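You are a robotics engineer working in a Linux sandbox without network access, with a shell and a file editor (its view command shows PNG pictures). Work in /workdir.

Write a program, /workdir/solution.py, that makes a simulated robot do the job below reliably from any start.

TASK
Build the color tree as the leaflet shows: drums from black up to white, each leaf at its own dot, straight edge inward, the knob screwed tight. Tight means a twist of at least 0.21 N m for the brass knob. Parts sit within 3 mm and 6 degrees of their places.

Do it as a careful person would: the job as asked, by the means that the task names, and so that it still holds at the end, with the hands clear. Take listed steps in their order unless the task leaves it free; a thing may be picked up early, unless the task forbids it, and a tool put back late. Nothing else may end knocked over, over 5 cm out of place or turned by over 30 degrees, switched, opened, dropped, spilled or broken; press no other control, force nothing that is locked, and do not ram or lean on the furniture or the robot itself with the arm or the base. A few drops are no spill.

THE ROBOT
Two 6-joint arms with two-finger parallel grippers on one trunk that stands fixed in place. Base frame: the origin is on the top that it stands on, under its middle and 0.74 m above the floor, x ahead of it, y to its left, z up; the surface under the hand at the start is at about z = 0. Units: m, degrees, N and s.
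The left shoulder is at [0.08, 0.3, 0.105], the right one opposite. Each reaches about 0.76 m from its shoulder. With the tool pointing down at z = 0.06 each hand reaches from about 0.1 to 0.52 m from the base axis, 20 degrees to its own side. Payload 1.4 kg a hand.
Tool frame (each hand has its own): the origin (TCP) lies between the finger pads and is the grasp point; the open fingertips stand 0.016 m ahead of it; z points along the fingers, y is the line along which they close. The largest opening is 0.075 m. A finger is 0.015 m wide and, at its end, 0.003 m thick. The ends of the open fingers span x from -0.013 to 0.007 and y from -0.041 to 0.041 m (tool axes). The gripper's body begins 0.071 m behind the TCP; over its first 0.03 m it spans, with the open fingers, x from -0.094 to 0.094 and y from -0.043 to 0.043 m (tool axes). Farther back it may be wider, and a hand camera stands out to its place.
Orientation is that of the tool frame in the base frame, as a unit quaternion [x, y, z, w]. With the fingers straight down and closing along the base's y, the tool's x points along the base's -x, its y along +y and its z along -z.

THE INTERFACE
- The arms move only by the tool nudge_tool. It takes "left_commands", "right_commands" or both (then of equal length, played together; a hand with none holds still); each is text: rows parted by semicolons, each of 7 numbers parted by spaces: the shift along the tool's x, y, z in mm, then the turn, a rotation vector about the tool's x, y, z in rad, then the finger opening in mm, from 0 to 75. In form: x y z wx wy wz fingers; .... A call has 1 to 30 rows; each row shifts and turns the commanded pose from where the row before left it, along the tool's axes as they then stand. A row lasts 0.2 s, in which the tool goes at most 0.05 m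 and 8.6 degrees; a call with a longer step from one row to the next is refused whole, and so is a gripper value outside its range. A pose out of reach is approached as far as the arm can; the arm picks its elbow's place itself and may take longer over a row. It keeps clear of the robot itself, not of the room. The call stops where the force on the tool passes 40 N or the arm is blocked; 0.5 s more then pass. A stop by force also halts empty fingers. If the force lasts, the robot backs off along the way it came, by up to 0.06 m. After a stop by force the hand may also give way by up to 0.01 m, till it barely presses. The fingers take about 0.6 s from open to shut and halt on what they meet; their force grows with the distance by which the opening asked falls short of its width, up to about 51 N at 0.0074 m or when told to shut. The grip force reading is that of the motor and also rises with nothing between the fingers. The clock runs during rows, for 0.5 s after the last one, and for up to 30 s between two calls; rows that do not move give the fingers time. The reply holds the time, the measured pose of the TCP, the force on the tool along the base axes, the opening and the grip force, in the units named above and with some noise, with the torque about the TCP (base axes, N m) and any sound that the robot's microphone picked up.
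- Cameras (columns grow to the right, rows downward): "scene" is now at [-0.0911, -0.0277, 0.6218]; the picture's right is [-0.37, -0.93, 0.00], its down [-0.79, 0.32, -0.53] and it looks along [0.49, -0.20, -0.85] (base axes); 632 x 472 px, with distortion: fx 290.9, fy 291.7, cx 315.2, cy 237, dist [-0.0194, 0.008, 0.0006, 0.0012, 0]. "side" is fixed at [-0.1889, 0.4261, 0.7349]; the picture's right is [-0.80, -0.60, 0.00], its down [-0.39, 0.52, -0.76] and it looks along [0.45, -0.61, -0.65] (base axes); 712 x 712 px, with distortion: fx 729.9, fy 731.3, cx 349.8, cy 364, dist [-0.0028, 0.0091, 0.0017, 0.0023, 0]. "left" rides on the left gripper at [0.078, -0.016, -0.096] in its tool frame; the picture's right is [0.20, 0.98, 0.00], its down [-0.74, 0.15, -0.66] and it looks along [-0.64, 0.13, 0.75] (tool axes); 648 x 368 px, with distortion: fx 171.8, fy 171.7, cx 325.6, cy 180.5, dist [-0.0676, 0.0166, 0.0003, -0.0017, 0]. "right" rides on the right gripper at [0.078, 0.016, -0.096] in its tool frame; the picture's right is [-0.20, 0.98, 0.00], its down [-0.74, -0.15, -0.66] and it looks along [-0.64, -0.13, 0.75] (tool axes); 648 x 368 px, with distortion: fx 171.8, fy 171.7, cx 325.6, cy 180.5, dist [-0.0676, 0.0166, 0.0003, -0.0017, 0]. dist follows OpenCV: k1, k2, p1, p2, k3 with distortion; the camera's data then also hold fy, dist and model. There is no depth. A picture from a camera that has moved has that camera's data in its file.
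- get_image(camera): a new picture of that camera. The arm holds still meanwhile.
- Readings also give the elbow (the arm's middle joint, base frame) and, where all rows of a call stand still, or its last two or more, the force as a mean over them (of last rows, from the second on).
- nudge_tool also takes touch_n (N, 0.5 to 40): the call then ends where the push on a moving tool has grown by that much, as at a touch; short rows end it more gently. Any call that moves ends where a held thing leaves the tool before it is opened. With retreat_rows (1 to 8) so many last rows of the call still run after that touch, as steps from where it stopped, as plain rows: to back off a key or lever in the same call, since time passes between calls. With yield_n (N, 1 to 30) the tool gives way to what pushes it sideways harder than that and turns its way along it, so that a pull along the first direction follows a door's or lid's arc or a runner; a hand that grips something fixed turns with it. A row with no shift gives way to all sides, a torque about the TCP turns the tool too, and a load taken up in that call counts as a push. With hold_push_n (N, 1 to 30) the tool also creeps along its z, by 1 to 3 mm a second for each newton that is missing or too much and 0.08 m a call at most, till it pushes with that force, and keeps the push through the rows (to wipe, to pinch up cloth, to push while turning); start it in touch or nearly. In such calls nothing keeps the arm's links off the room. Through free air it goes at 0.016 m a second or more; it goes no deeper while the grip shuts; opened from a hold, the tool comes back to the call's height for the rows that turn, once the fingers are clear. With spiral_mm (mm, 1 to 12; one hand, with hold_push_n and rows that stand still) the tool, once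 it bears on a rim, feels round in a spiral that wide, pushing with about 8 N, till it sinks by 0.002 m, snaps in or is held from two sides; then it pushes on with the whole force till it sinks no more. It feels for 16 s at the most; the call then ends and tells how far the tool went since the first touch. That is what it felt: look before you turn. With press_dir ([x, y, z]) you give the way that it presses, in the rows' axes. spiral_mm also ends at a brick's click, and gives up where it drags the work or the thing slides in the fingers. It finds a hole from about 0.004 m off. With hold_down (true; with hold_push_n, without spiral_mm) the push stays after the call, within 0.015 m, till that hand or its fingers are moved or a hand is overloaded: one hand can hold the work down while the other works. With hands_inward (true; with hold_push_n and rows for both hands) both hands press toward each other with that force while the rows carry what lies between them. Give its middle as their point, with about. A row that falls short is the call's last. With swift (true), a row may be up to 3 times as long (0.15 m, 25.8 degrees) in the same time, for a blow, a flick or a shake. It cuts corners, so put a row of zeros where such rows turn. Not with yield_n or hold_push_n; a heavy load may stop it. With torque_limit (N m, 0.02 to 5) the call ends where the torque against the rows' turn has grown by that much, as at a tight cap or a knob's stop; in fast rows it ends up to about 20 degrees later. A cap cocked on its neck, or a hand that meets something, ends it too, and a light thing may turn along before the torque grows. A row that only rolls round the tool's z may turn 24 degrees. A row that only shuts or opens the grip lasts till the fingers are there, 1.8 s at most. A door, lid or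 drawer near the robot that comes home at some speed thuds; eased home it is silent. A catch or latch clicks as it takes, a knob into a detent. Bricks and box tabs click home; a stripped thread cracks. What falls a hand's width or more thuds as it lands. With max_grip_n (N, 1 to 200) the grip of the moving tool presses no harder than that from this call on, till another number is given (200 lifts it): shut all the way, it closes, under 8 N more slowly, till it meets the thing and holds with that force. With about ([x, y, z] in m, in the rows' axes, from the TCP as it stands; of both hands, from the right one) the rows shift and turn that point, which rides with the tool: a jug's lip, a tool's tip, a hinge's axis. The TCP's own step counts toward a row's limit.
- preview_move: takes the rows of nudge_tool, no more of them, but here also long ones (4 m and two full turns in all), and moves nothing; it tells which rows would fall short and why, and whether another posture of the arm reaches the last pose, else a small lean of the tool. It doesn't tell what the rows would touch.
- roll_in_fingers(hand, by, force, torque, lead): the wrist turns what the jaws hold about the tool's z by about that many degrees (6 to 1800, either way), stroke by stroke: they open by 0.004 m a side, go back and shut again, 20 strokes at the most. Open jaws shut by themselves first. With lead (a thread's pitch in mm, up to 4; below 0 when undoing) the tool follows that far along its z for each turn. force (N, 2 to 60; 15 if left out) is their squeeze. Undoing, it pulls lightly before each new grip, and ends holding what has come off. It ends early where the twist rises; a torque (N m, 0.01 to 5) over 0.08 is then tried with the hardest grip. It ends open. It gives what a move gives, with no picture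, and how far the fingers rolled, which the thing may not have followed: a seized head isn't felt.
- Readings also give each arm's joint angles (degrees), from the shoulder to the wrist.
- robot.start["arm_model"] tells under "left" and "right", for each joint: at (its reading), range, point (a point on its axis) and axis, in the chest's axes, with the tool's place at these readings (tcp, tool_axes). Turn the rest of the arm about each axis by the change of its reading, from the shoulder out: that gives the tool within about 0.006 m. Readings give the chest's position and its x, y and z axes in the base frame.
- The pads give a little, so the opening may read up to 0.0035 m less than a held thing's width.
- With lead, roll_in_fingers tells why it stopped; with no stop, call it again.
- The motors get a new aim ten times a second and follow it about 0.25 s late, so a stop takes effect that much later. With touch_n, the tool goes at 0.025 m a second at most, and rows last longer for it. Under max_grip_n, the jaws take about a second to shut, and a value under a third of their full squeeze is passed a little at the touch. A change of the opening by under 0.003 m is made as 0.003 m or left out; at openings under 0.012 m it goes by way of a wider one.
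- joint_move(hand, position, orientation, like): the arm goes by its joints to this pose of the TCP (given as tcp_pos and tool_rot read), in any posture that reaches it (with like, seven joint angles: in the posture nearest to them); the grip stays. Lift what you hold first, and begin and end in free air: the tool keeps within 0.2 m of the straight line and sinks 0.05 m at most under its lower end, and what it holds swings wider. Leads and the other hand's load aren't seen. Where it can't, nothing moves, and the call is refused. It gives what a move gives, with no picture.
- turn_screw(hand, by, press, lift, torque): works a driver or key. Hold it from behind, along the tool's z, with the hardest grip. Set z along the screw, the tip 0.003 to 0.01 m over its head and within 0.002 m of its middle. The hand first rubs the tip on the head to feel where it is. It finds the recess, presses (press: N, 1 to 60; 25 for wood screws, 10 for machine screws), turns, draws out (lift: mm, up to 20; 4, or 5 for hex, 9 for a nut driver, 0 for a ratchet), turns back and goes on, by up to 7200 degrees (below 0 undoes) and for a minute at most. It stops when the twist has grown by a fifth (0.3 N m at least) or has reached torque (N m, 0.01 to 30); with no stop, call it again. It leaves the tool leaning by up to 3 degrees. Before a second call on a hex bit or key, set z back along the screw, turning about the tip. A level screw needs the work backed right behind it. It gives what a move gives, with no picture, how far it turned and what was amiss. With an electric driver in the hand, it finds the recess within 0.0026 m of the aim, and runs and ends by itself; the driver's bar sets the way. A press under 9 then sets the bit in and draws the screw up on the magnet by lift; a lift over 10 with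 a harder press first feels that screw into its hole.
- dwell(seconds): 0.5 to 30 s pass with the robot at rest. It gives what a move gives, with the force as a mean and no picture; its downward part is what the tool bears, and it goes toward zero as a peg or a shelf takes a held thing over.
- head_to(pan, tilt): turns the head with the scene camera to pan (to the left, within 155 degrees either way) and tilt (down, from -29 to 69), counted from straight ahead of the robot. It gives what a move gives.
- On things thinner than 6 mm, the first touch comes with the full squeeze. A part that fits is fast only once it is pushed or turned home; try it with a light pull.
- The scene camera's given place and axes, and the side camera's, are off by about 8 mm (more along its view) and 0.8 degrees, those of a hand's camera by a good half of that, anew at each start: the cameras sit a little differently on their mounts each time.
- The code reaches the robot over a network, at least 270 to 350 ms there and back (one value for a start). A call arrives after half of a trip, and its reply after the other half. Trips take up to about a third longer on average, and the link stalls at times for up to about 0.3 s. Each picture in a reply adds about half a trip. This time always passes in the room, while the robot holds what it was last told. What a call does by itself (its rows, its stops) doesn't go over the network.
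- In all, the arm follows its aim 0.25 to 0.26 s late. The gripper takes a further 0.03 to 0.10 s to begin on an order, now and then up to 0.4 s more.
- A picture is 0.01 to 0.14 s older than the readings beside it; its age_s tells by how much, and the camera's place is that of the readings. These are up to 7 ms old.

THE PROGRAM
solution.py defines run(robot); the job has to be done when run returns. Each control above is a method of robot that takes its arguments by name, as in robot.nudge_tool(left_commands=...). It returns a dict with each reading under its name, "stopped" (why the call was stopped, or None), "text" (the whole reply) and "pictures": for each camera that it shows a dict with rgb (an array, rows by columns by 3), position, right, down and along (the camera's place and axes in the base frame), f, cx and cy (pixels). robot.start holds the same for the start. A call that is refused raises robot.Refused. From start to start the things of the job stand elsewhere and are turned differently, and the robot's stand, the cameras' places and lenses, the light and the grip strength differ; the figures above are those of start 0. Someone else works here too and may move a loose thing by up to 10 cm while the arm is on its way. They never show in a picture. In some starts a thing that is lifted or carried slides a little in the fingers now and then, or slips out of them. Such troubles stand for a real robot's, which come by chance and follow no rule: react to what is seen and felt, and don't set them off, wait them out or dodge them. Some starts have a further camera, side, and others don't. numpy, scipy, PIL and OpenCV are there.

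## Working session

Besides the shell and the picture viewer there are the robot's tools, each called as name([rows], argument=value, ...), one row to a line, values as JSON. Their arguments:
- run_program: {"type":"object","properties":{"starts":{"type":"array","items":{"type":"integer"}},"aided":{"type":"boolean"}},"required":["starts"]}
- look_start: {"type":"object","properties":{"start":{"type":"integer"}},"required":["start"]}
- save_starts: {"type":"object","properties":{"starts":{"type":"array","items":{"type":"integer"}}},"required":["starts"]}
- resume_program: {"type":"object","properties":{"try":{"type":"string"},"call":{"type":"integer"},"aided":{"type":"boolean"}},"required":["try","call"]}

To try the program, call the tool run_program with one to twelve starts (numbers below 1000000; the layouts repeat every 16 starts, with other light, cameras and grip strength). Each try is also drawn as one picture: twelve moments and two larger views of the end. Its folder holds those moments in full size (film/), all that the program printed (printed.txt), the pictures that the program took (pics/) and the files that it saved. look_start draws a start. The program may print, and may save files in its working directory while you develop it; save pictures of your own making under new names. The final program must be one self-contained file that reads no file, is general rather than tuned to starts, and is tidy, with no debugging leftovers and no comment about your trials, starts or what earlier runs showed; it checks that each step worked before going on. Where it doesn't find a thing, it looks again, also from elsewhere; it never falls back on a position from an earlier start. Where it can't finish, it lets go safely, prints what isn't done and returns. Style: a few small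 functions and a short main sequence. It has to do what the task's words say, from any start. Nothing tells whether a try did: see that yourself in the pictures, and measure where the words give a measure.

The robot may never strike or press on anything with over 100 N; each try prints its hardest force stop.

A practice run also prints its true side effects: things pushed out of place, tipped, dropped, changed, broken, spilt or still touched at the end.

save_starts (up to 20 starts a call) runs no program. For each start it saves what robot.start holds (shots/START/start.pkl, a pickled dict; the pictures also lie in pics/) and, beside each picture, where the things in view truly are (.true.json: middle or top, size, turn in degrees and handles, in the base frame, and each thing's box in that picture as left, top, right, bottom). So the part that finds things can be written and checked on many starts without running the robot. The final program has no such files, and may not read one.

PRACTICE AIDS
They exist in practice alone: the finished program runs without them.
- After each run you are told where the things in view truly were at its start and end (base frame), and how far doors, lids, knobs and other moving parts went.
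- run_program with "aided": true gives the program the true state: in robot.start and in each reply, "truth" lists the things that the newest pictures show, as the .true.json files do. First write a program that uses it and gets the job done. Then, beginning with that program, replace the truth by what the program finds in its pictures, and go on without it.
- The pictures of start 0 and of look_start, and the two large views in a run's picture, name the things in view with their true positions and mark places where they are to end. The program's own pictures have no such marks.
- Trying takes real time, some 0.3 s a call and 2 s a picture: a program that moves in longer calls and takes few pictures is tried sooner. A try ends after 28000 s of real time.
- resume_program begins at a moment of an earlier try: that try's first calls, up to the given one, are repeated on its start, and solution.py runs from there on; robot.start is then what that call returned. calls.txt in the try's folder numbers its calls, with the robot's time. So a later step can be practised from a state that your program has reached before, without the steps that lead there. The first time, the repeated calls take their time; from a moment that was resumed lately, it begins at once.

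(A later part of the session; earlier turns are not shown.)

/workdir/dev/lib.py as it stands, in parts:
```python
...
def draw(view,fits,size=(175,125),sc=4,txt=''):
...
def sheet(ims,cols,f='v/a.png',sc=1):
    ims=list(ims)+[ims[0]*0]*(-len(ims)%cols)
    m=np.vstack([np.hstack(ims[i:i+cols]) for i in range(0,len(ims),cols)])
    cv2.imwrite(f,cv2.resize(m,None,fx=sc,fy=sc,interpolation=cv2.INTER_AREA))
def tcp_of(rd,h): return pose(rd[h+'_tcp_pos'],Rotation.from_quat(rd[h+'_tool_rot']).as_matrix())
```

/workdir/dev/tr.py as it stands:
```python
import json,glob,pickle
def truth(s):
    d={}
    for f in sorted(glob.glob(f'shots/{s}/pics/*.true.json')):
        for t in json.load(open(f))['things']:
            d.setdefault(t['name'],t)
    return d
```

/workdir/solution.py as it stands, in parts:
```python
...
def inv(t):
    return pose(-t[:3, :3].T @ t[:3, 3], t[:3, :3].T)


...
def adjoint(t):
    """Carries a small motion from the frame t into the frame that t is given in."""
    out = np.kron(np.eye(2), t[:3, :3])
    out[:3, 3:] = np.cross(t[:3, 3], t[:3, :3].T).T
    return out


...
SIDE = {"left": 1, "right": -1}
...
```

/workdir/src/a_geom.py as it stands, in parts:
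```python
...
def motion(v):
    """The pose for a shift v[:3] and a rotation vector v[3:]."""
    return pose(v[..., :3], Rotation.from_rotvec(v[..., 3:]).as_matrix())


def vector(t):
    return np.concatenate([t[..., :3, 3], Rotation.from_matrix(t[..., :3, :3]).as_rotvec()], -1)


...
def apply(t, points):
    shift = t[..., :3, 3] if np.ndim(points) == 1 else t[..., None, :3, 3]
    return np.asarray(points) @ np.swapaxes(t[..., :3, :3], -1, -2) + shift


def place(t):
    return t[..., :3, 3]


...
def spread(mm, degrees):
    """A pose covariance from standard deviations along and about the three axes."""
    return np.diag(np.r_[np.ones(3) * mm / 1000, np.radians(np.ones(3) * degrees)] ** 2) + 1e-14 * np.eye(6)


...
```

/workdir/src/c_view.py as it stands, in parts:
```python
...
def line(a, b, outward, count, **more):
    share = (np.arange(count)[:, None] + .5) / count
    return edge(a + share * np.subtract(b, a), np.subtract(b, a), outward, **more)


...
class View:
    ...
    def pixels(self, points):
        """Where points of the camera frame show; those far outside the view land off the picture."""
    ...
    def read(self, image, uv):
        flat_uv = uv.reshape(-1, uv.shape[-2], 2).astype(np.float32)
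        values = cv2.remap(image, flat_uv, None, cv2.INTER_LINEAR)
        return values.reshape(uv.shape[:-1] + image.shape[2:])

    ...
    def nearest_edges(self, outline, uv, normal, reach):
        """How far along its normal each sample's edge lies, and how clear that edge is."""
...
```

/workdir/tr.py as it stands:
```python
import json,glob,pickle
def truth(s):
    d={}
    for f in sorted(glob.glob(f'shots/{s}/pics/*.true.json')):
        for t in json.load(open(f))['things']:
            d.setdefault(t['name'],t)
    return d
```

View /workdir/v/a.png

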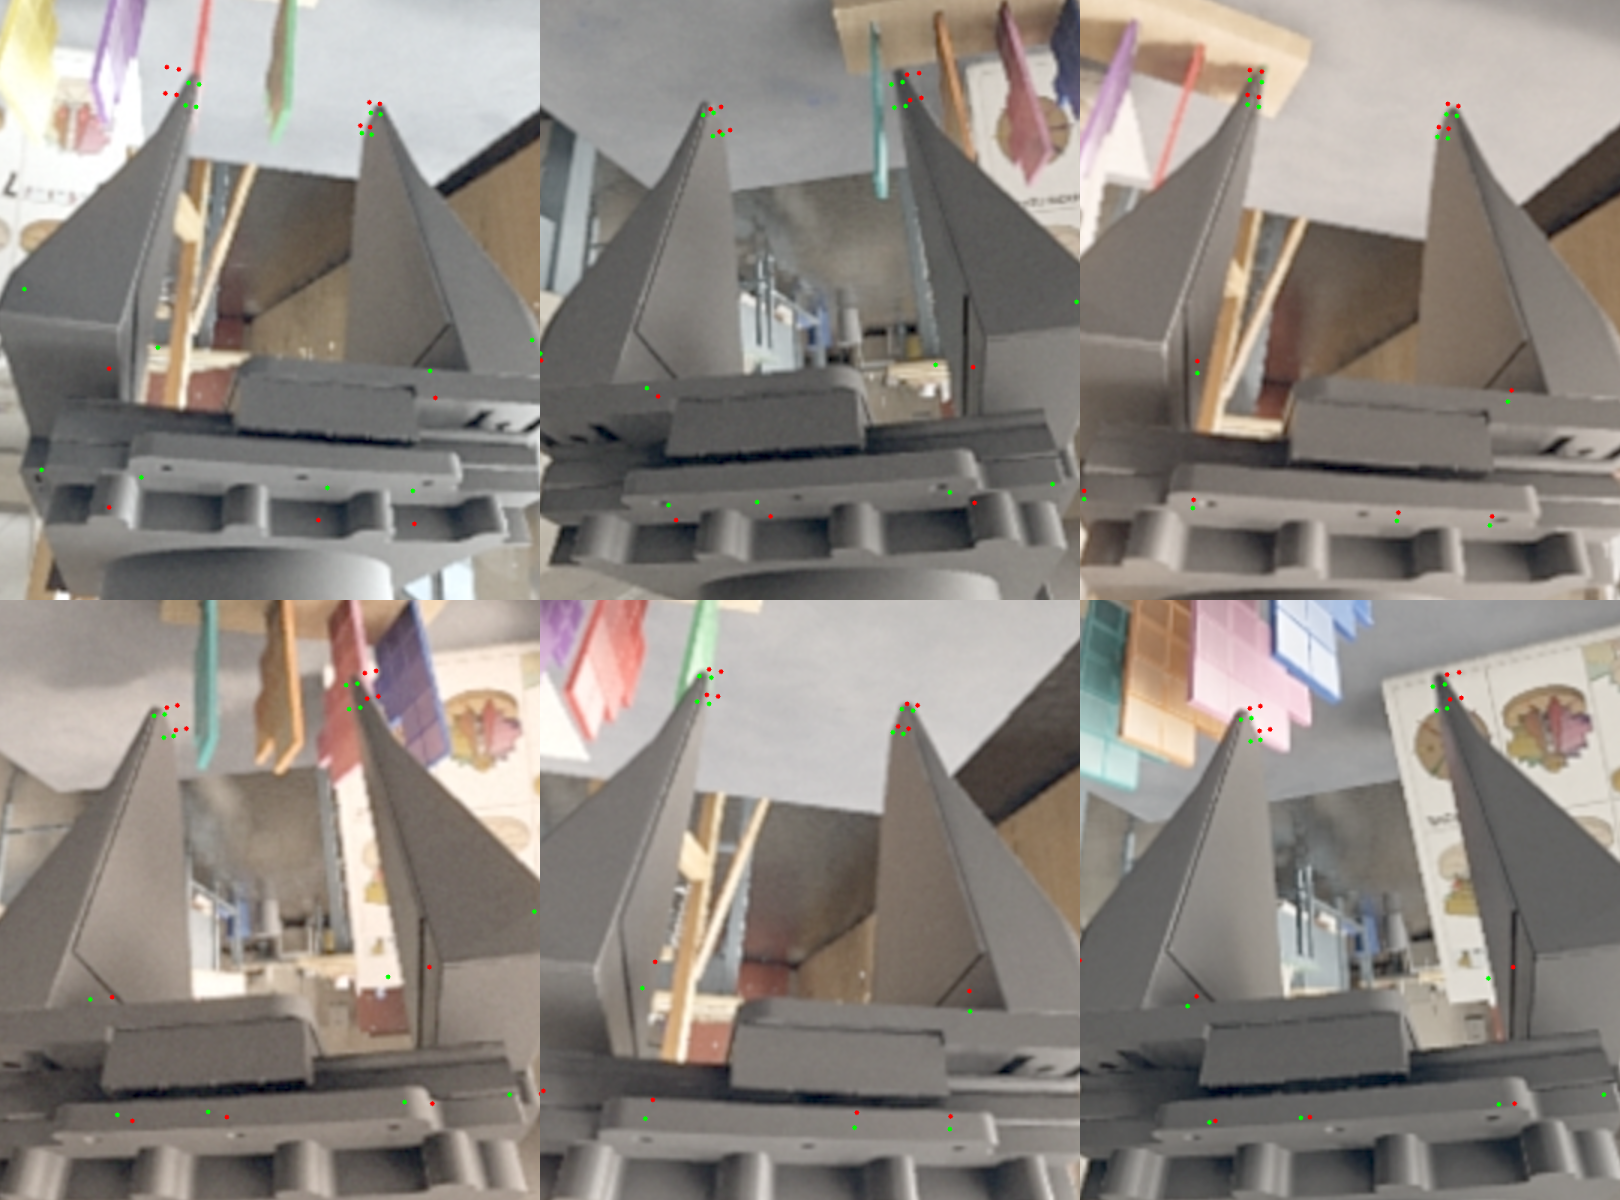

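```bash
cd /workdir; cat > dev/t7.py <<'E'
exec(open('/workdir/dev/lib.py').read())
from scipy.optimize import least_squares
cams=[]
for s in range(16):
    st=pickle.load(open(f'shots/{s}/start.pkl','rb'))
    for h in SIDE:
        v=View(st['pictures'][h]);cams.append((inv(tcp_of(st,h))@v.given,[(v,st[h+'_gripper_width'])],(s,h)))
mo=pickle.load(open('v/mount.pkl','rb'))
for s in (1,4,9):
  L=pickle.load(open(f'runs/006_start{s}/log.pkl','rb'))
  for h in SIDE:
    cams.append((mo[s,h][0],[(View(r['pictures'][h]),r['read'][h+'_gripper_width']) for t,c,r in L if t=='finger' and c==h and r['read'][h+'_gripper_width']>.02],(s,h)))
zo=np.array([13,4,-8,-25,-50.]);zf=np.array([13,4,-8,-25.])
p=np.r_[[4,4,4,4,4],[3,4,7,13,22],[-4,-7,-13,-22],4.5].astype(float)
def shape(p,w):
    out=[]
    for sg in (1,-1):
        o=np.c_[p[:5],p[5:10],zo]/1000;f=np.c_[p[10:14],0*zf,zf]/1000
        k=lambda a:(a+Y*w/2)*[1,sg,1]
        for i in range(4): out.append(line(k(o[i]),k(o[i+1]),Y*sg,4,step=DARKER))
        for i in range(3): out.append(line(k(f[i]),k(f[i+1]),-Y*sg,4,step=DARKER))
        out.append(line(k(np.array([p[14]/1000,.0005,.016])),k(np.array([p[14]/1000,.0025,.016])),Z+X,2,step=DARKER))
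    return np.vstack(out)
S=[inv(c[0]) for c in cams]
D=np.linalg.inv(spread(3,.4))
for it in range(8):
    A=np.diag(1/np.r_[[3]*5,[10]*10]**2.);b=np.zeros(15);b[:5]=(4-p[:5])/9;parts=[];ims=[]
    for i,(M,vs,key) in enumerate(cams):
        if it in (0,2,4,6):
            Ad=adjoint(M);v,w=vs[0];v.pose=M
            S[i]=v.fit(lambda e:shape(p,w),np.eye(4),Ad@spread(3.5,.5)@Ad.T).seen
        J=[];G=[];W=[]
        for v,w in vs:
            o=shape(p,w);uv,n,sl=v.lay(o,S[i]);gap,cl=v.nearest_edges(o,uv,n,3 if it<3 else 1.5)
            Jp=np.array([((v.pixels(apply(S[i],shape(p+.01*e,w)[:,:3]))-uv)*n).sum(1)/.01 for e in np.eye(15)]).T
            J.append(np.c_[np.einsum('ni,nij->nj',n,sl),Jp]);G.append(gap);W.append(cl/(1+(gap/(1.5 if it<3 else .6))**2)**2/.5**2)
            f=Fit(S[i]);f.uv,f.agree=uv,W[-1]/4
        ims.append(draw(v,[f],size=(170,110),sc=3))
        J,G,W=np.vstack(J),np.hstack(G),np.hstack(W)
        Ad=adjoint(M);Fm=np.linalg.inv(Ad@spread(3,.4)@Ad.T);off=vector(M@S[i])
        N=J.T@(J*W[:,None]);g=J.T@(W*G);N[:6,:6]+=Fm;g[:6]-=Fm@off
        K=np.linalg.inv(N[:6,:6]);A+=N[6:,6:]-N[6:,:6]@K@N[:6,6:];b+=g[6:]-N[6:,:6]@K@g[:6];parts.append((K,g[:6],N[:6,6:]))
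    dp=np.linalg.solve(A,b);p+=dp
    for i,(K,g,N) in enumerate(parts): S[i]=S[i]@motion(K@(g-N@dp))
print(p,np.sqrt(np.diag(np.linalg.inv(A))))
E=np.array([np.r_[(place(inv(s))-place(c[0]))*1000,np.degrees(vector(inv(c[0])@inv(s))[3:])] for s,c in zip(S,cams)])
print(E.mean(0),E.std(0))
for e,c in list(zip(E,cams))[32:]: print(c[2],e,(place(mo[c[2]][1])-place(c[0]))*1000,np.degrees(vector(inv(c[0])@mo[c[2]][1])[3:]))
sheet(ims[:32:3]+ims[-1:],3)
E
python3 dev/t7.py
```

```text
Traceback (most recent call last):
  File "/workdir/dev/t7.py", line 30, in <module>
    Ad=adjoint(M);v,w=vs[0];v.pose=M
       ^^^^^^^
NameError: name 'adjoint' is not defined
```

View /workdir/v/a.png

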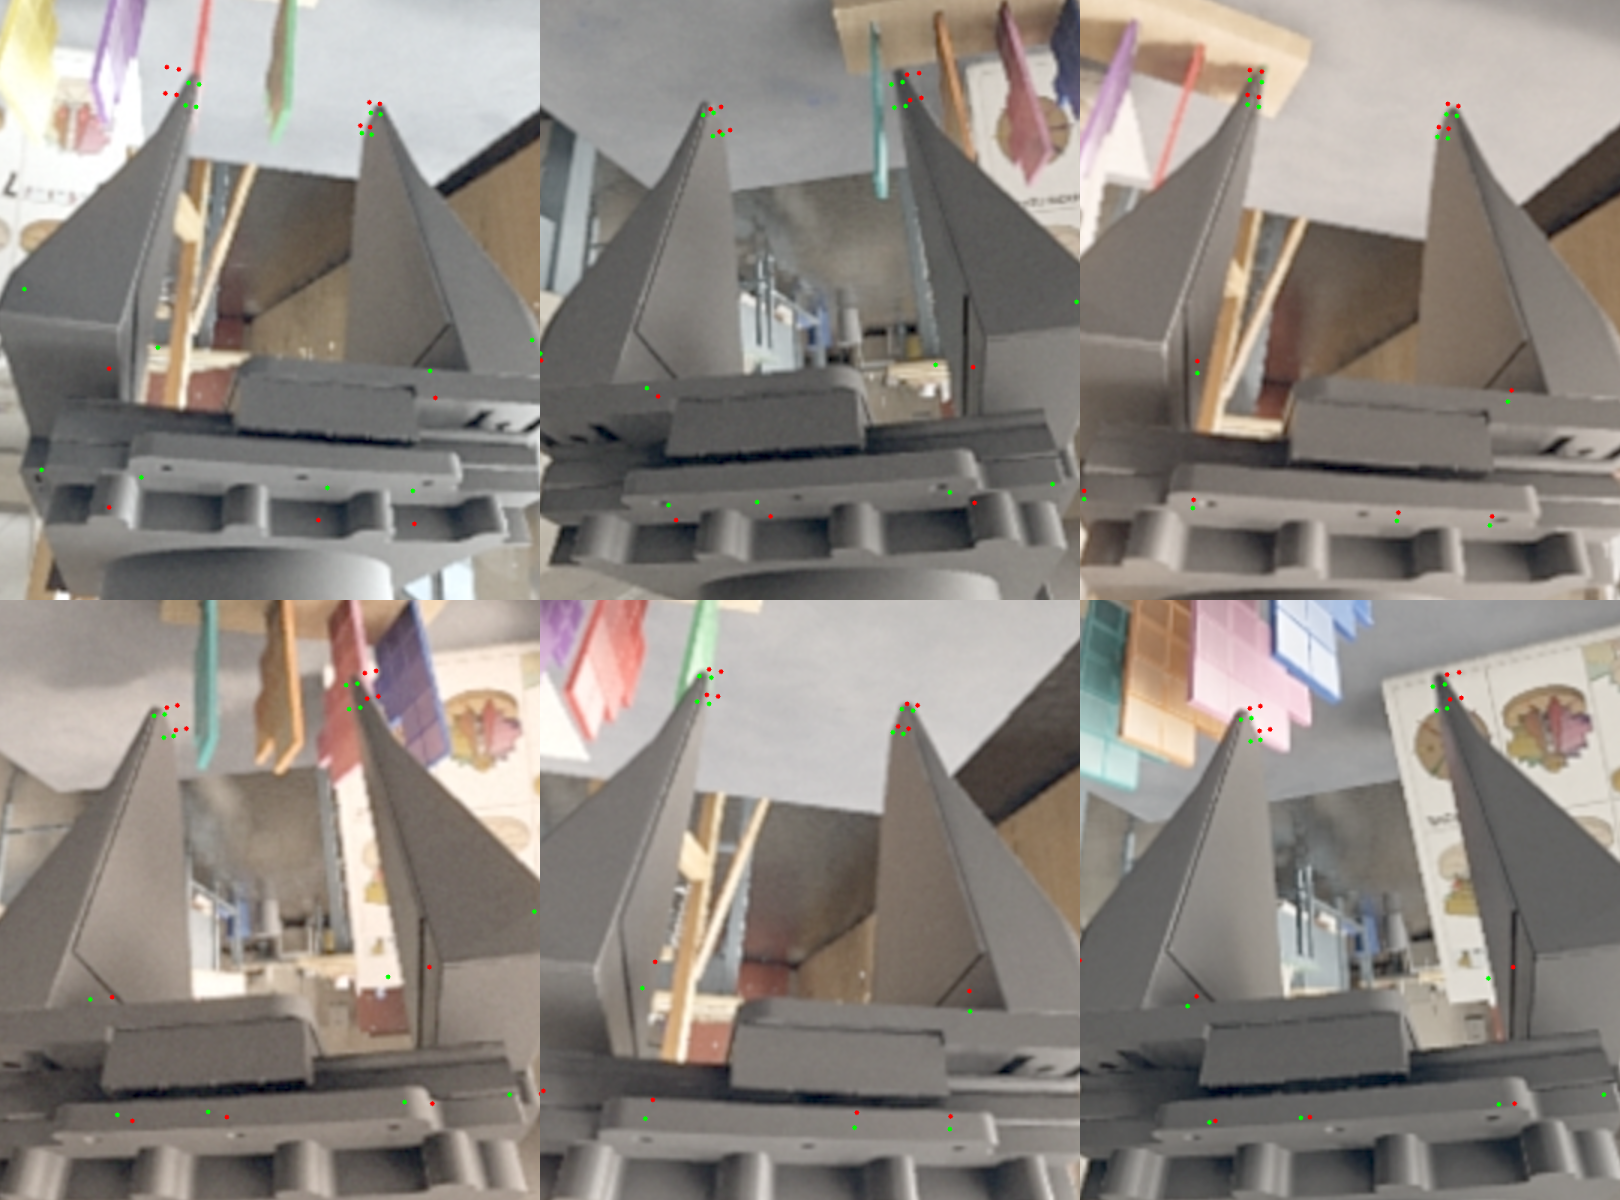

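```bash
cd /workdir; cat >> dev/lib.py <<'E'
def adjoint(t):
    out = np.kron(np.eye(2), t[:3, :3])
    out[:3, 3:] = np.cross(t[:3, 3], t[:3, :3].T).T
    return out
E
python3 dev/t7.py
```

```text
[  6.     6.08   5.81   6.15   5.01   3.18   4.77   6.95  13.46  24.8   -9.15 -17.13 -25.42 -32.31   6.6 ] [0.51 0.49 0.49 0.51 0.55 0.16 0.13 0.12 0.24 0.31 0.6  0.55 0.53 0.65 0.51]
[-0.23  0.25  2.08  0.04  0.03  0.05] [3.68 2.51 4.21 0.2  0.13 0.28]
(1, 'left') [ 7.82 -5.1  -6.72 -0.09  0.02  0.21] [10.61 -5.93 -8.65] [-0.49  0.22  0.38]
(1, 'right') [ 2.31  3.36 -2.03 -0.23  0.07 -0.08] [ 5.29  5.34 -2.69] [-0.63 -0.34 -0.47]
(4, 'left') [ 2.32 -0.34  0.18  0.34 -0.09 -0.11] [ 1.79 -0.14  0.27] [ 0.44  0.   -0.13]
(4, 'right') [ 0.75  4.53  2.39  0.08  0.01 -0.18] [ 4.31  5.87 -0.56] [-0.56 -0.21 -0.57]
(9, 'left') [ 0.48  2.15  5.08 -0.29 -0.01  0.72] [-0.19  0.42  3.87] [-0.17  0.59  0.55]
(9, 'right') [0.73 2.61 1.38 0.33 0.36 0.57] [ 4.13  3.3  -0.09] [-0.29  0.27  0.26]
```

View /workdir/v/a.png

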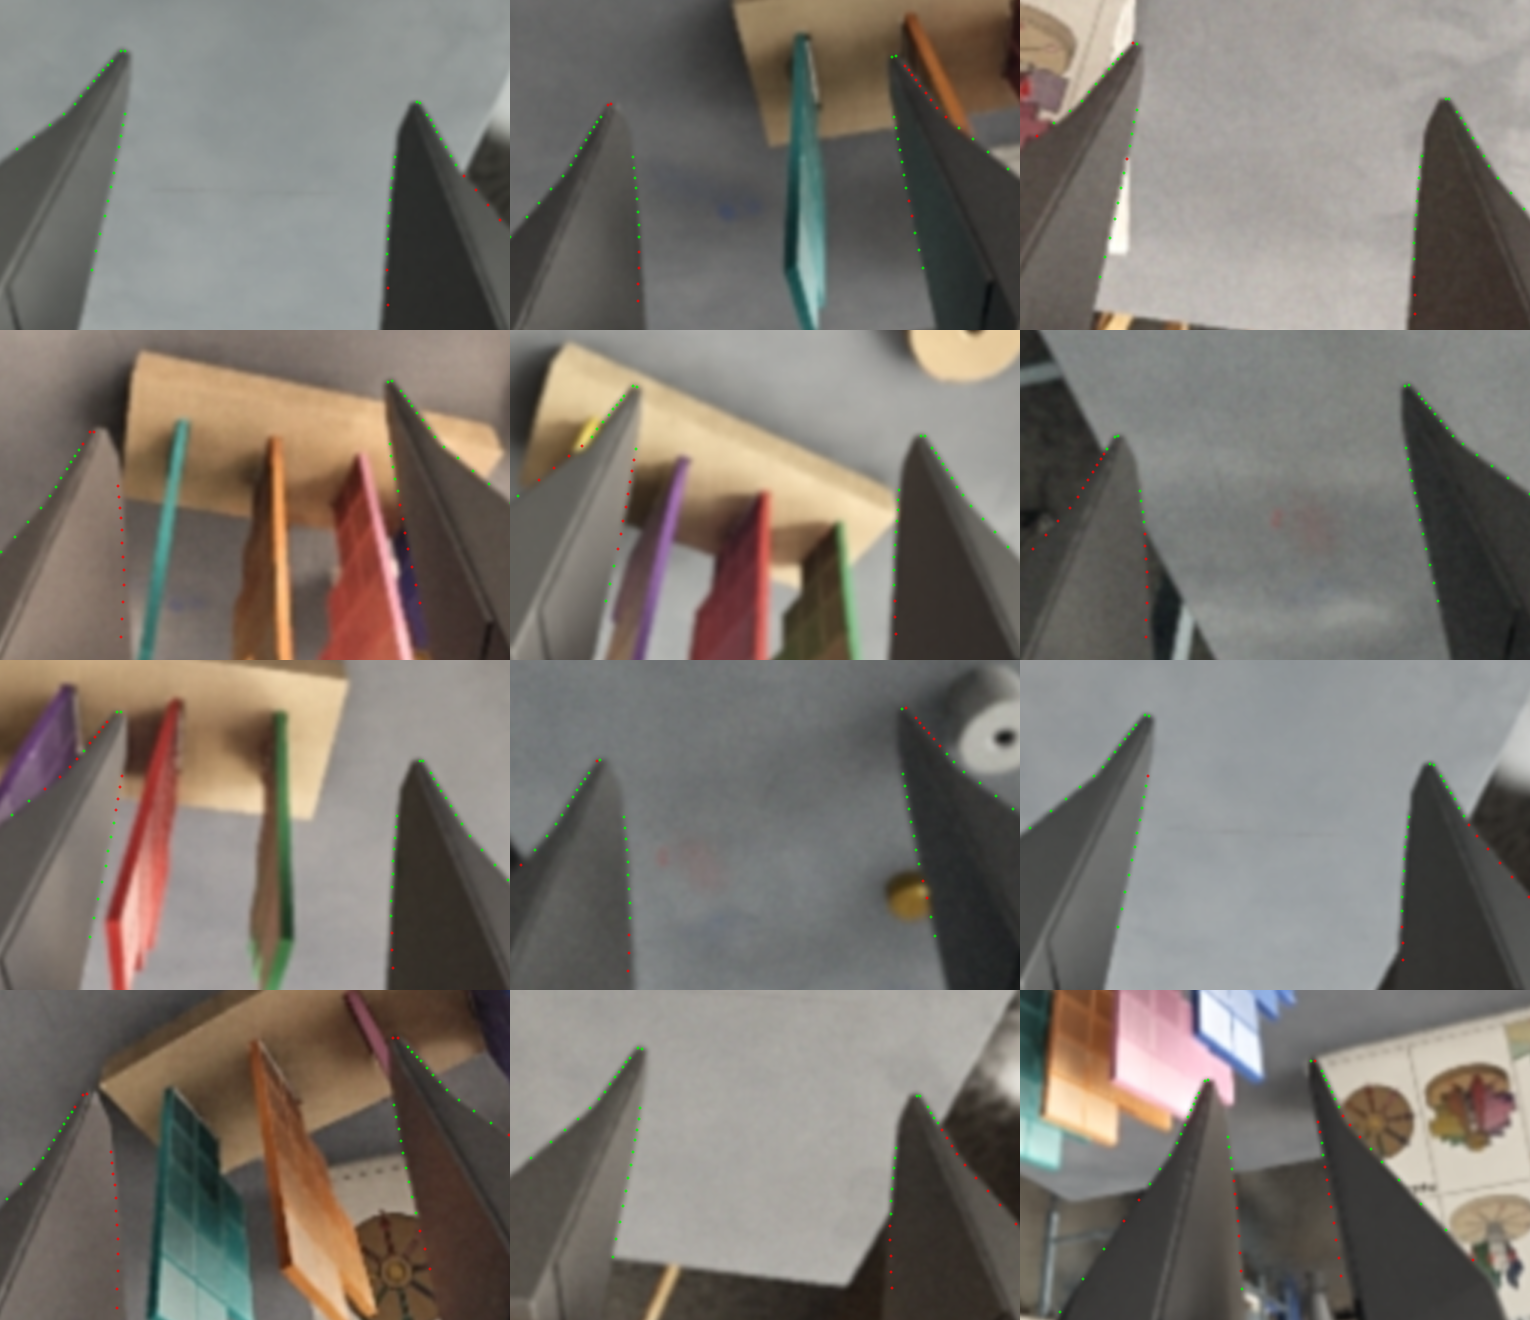

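```bash
cd /workdir; python3 - <<'E'
s=open('dev/t7.py').read()
s=s.replace("p=np.r_[[4,4,4,4,4],[3,4,7,13,22],[-4,-7,-13,-22],4.5].astype(float)","p=np.r_[[6.5]*5,[3,4.7,7,13.5,25],[-9,-17,-25,-32],15,0].astype(float)")
s=s.replace("f=np.c_[p[10:14],0*zf,zf]","f=np.c_[p[10:14],0*zf+p[15],zf]")
s=s.replace("np.array([p[14]/1000,.0005,.016])","np.array([.006,.0005,p[14]/1000])").replace("np.array([p[14]/1000,.0025,.016])","np.array([.006,.0025,p[14]/1000])")
s=s.replace("np.r_[[3]*5,[10]*10]**2.);b=np.zeros(15);b[:5]=(4-p[:5])/9","np.r_[[1]*5,[10]*11]**2.);b=np.zeros(16);b[:5]=(6.5-p[:5])").replace("np.eye(15)","np.eye(16)")
s=s.replace("Ad=adjoint(M);Fm=np.linalg.inv(Ad@spread(3,.4)@Ad.T);off=vector(M@S[i])","C=spread(3.5,.45)\n        if i>=32: M,C=mo[key][1],mo[key][2]+spread(.5,.1)\n        Ad=adjoint(M);Fm=np.linalg.inv(Ad@C@Ad.T);off=vector(M@S[i])")
s=s.replace("range(8)","range(12)")
open('dev/t7.py','w').write(s)
E
python3 dev/t7.py
```

```text
[  6.94   7.01   6.62   7.11   5.9    3.35   4.97   7.23  13.66  25.16  -9.46 -17.52 -25.53 -37.56  18.33   0.44] [0.33 0.3  0.3  0.31 0.36 0.17 0.14 0.13 0.22 0.28 0.54 0.47 0.45 0.47 0.51 0.07]
[ 1.18  0.28  1.59 -0.04  0.03  0.04] [3.79 2.68 4.34 0.24 0.14 0.3 ]
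(1, 'left') [ 9.9  -5.86 -7.51 -0.42  0.22  0.21] [10.61 -5.93 -8.65] [-0.49  0.22  0.38]
(1, 'right') [ 4.14  4.42 -2.58 -0.54 -0.28 -0.07] [ 5.29  5.34 -2.69] [-0.63 -0.34 -0.47]
(4, 'left') [ 3.44 -0.6  -0.29  0.41  0.   -0.05] [ 1.79 -0.14  0.27] [ 0.44  0.   -0.13]
(4, 'right') [ 3.06  5.15  1.24 -0.34 -0.16 -0.4 ] [ 4.31  5.87 -0.56] [-0.56 -0.21 -0.57]
(9, 'left') [ 1.39  1.44  4.59 -0.19  0.3   0.86] [-0.19  0.42  3.87] [-0.17  0.59  0.55]
(9, 'right') [ 2.83  3.22  0.89 -0.08  0.21  0.53] [ 4.13  3.3  -0.09] [-0.29  0.27  0.26]
```

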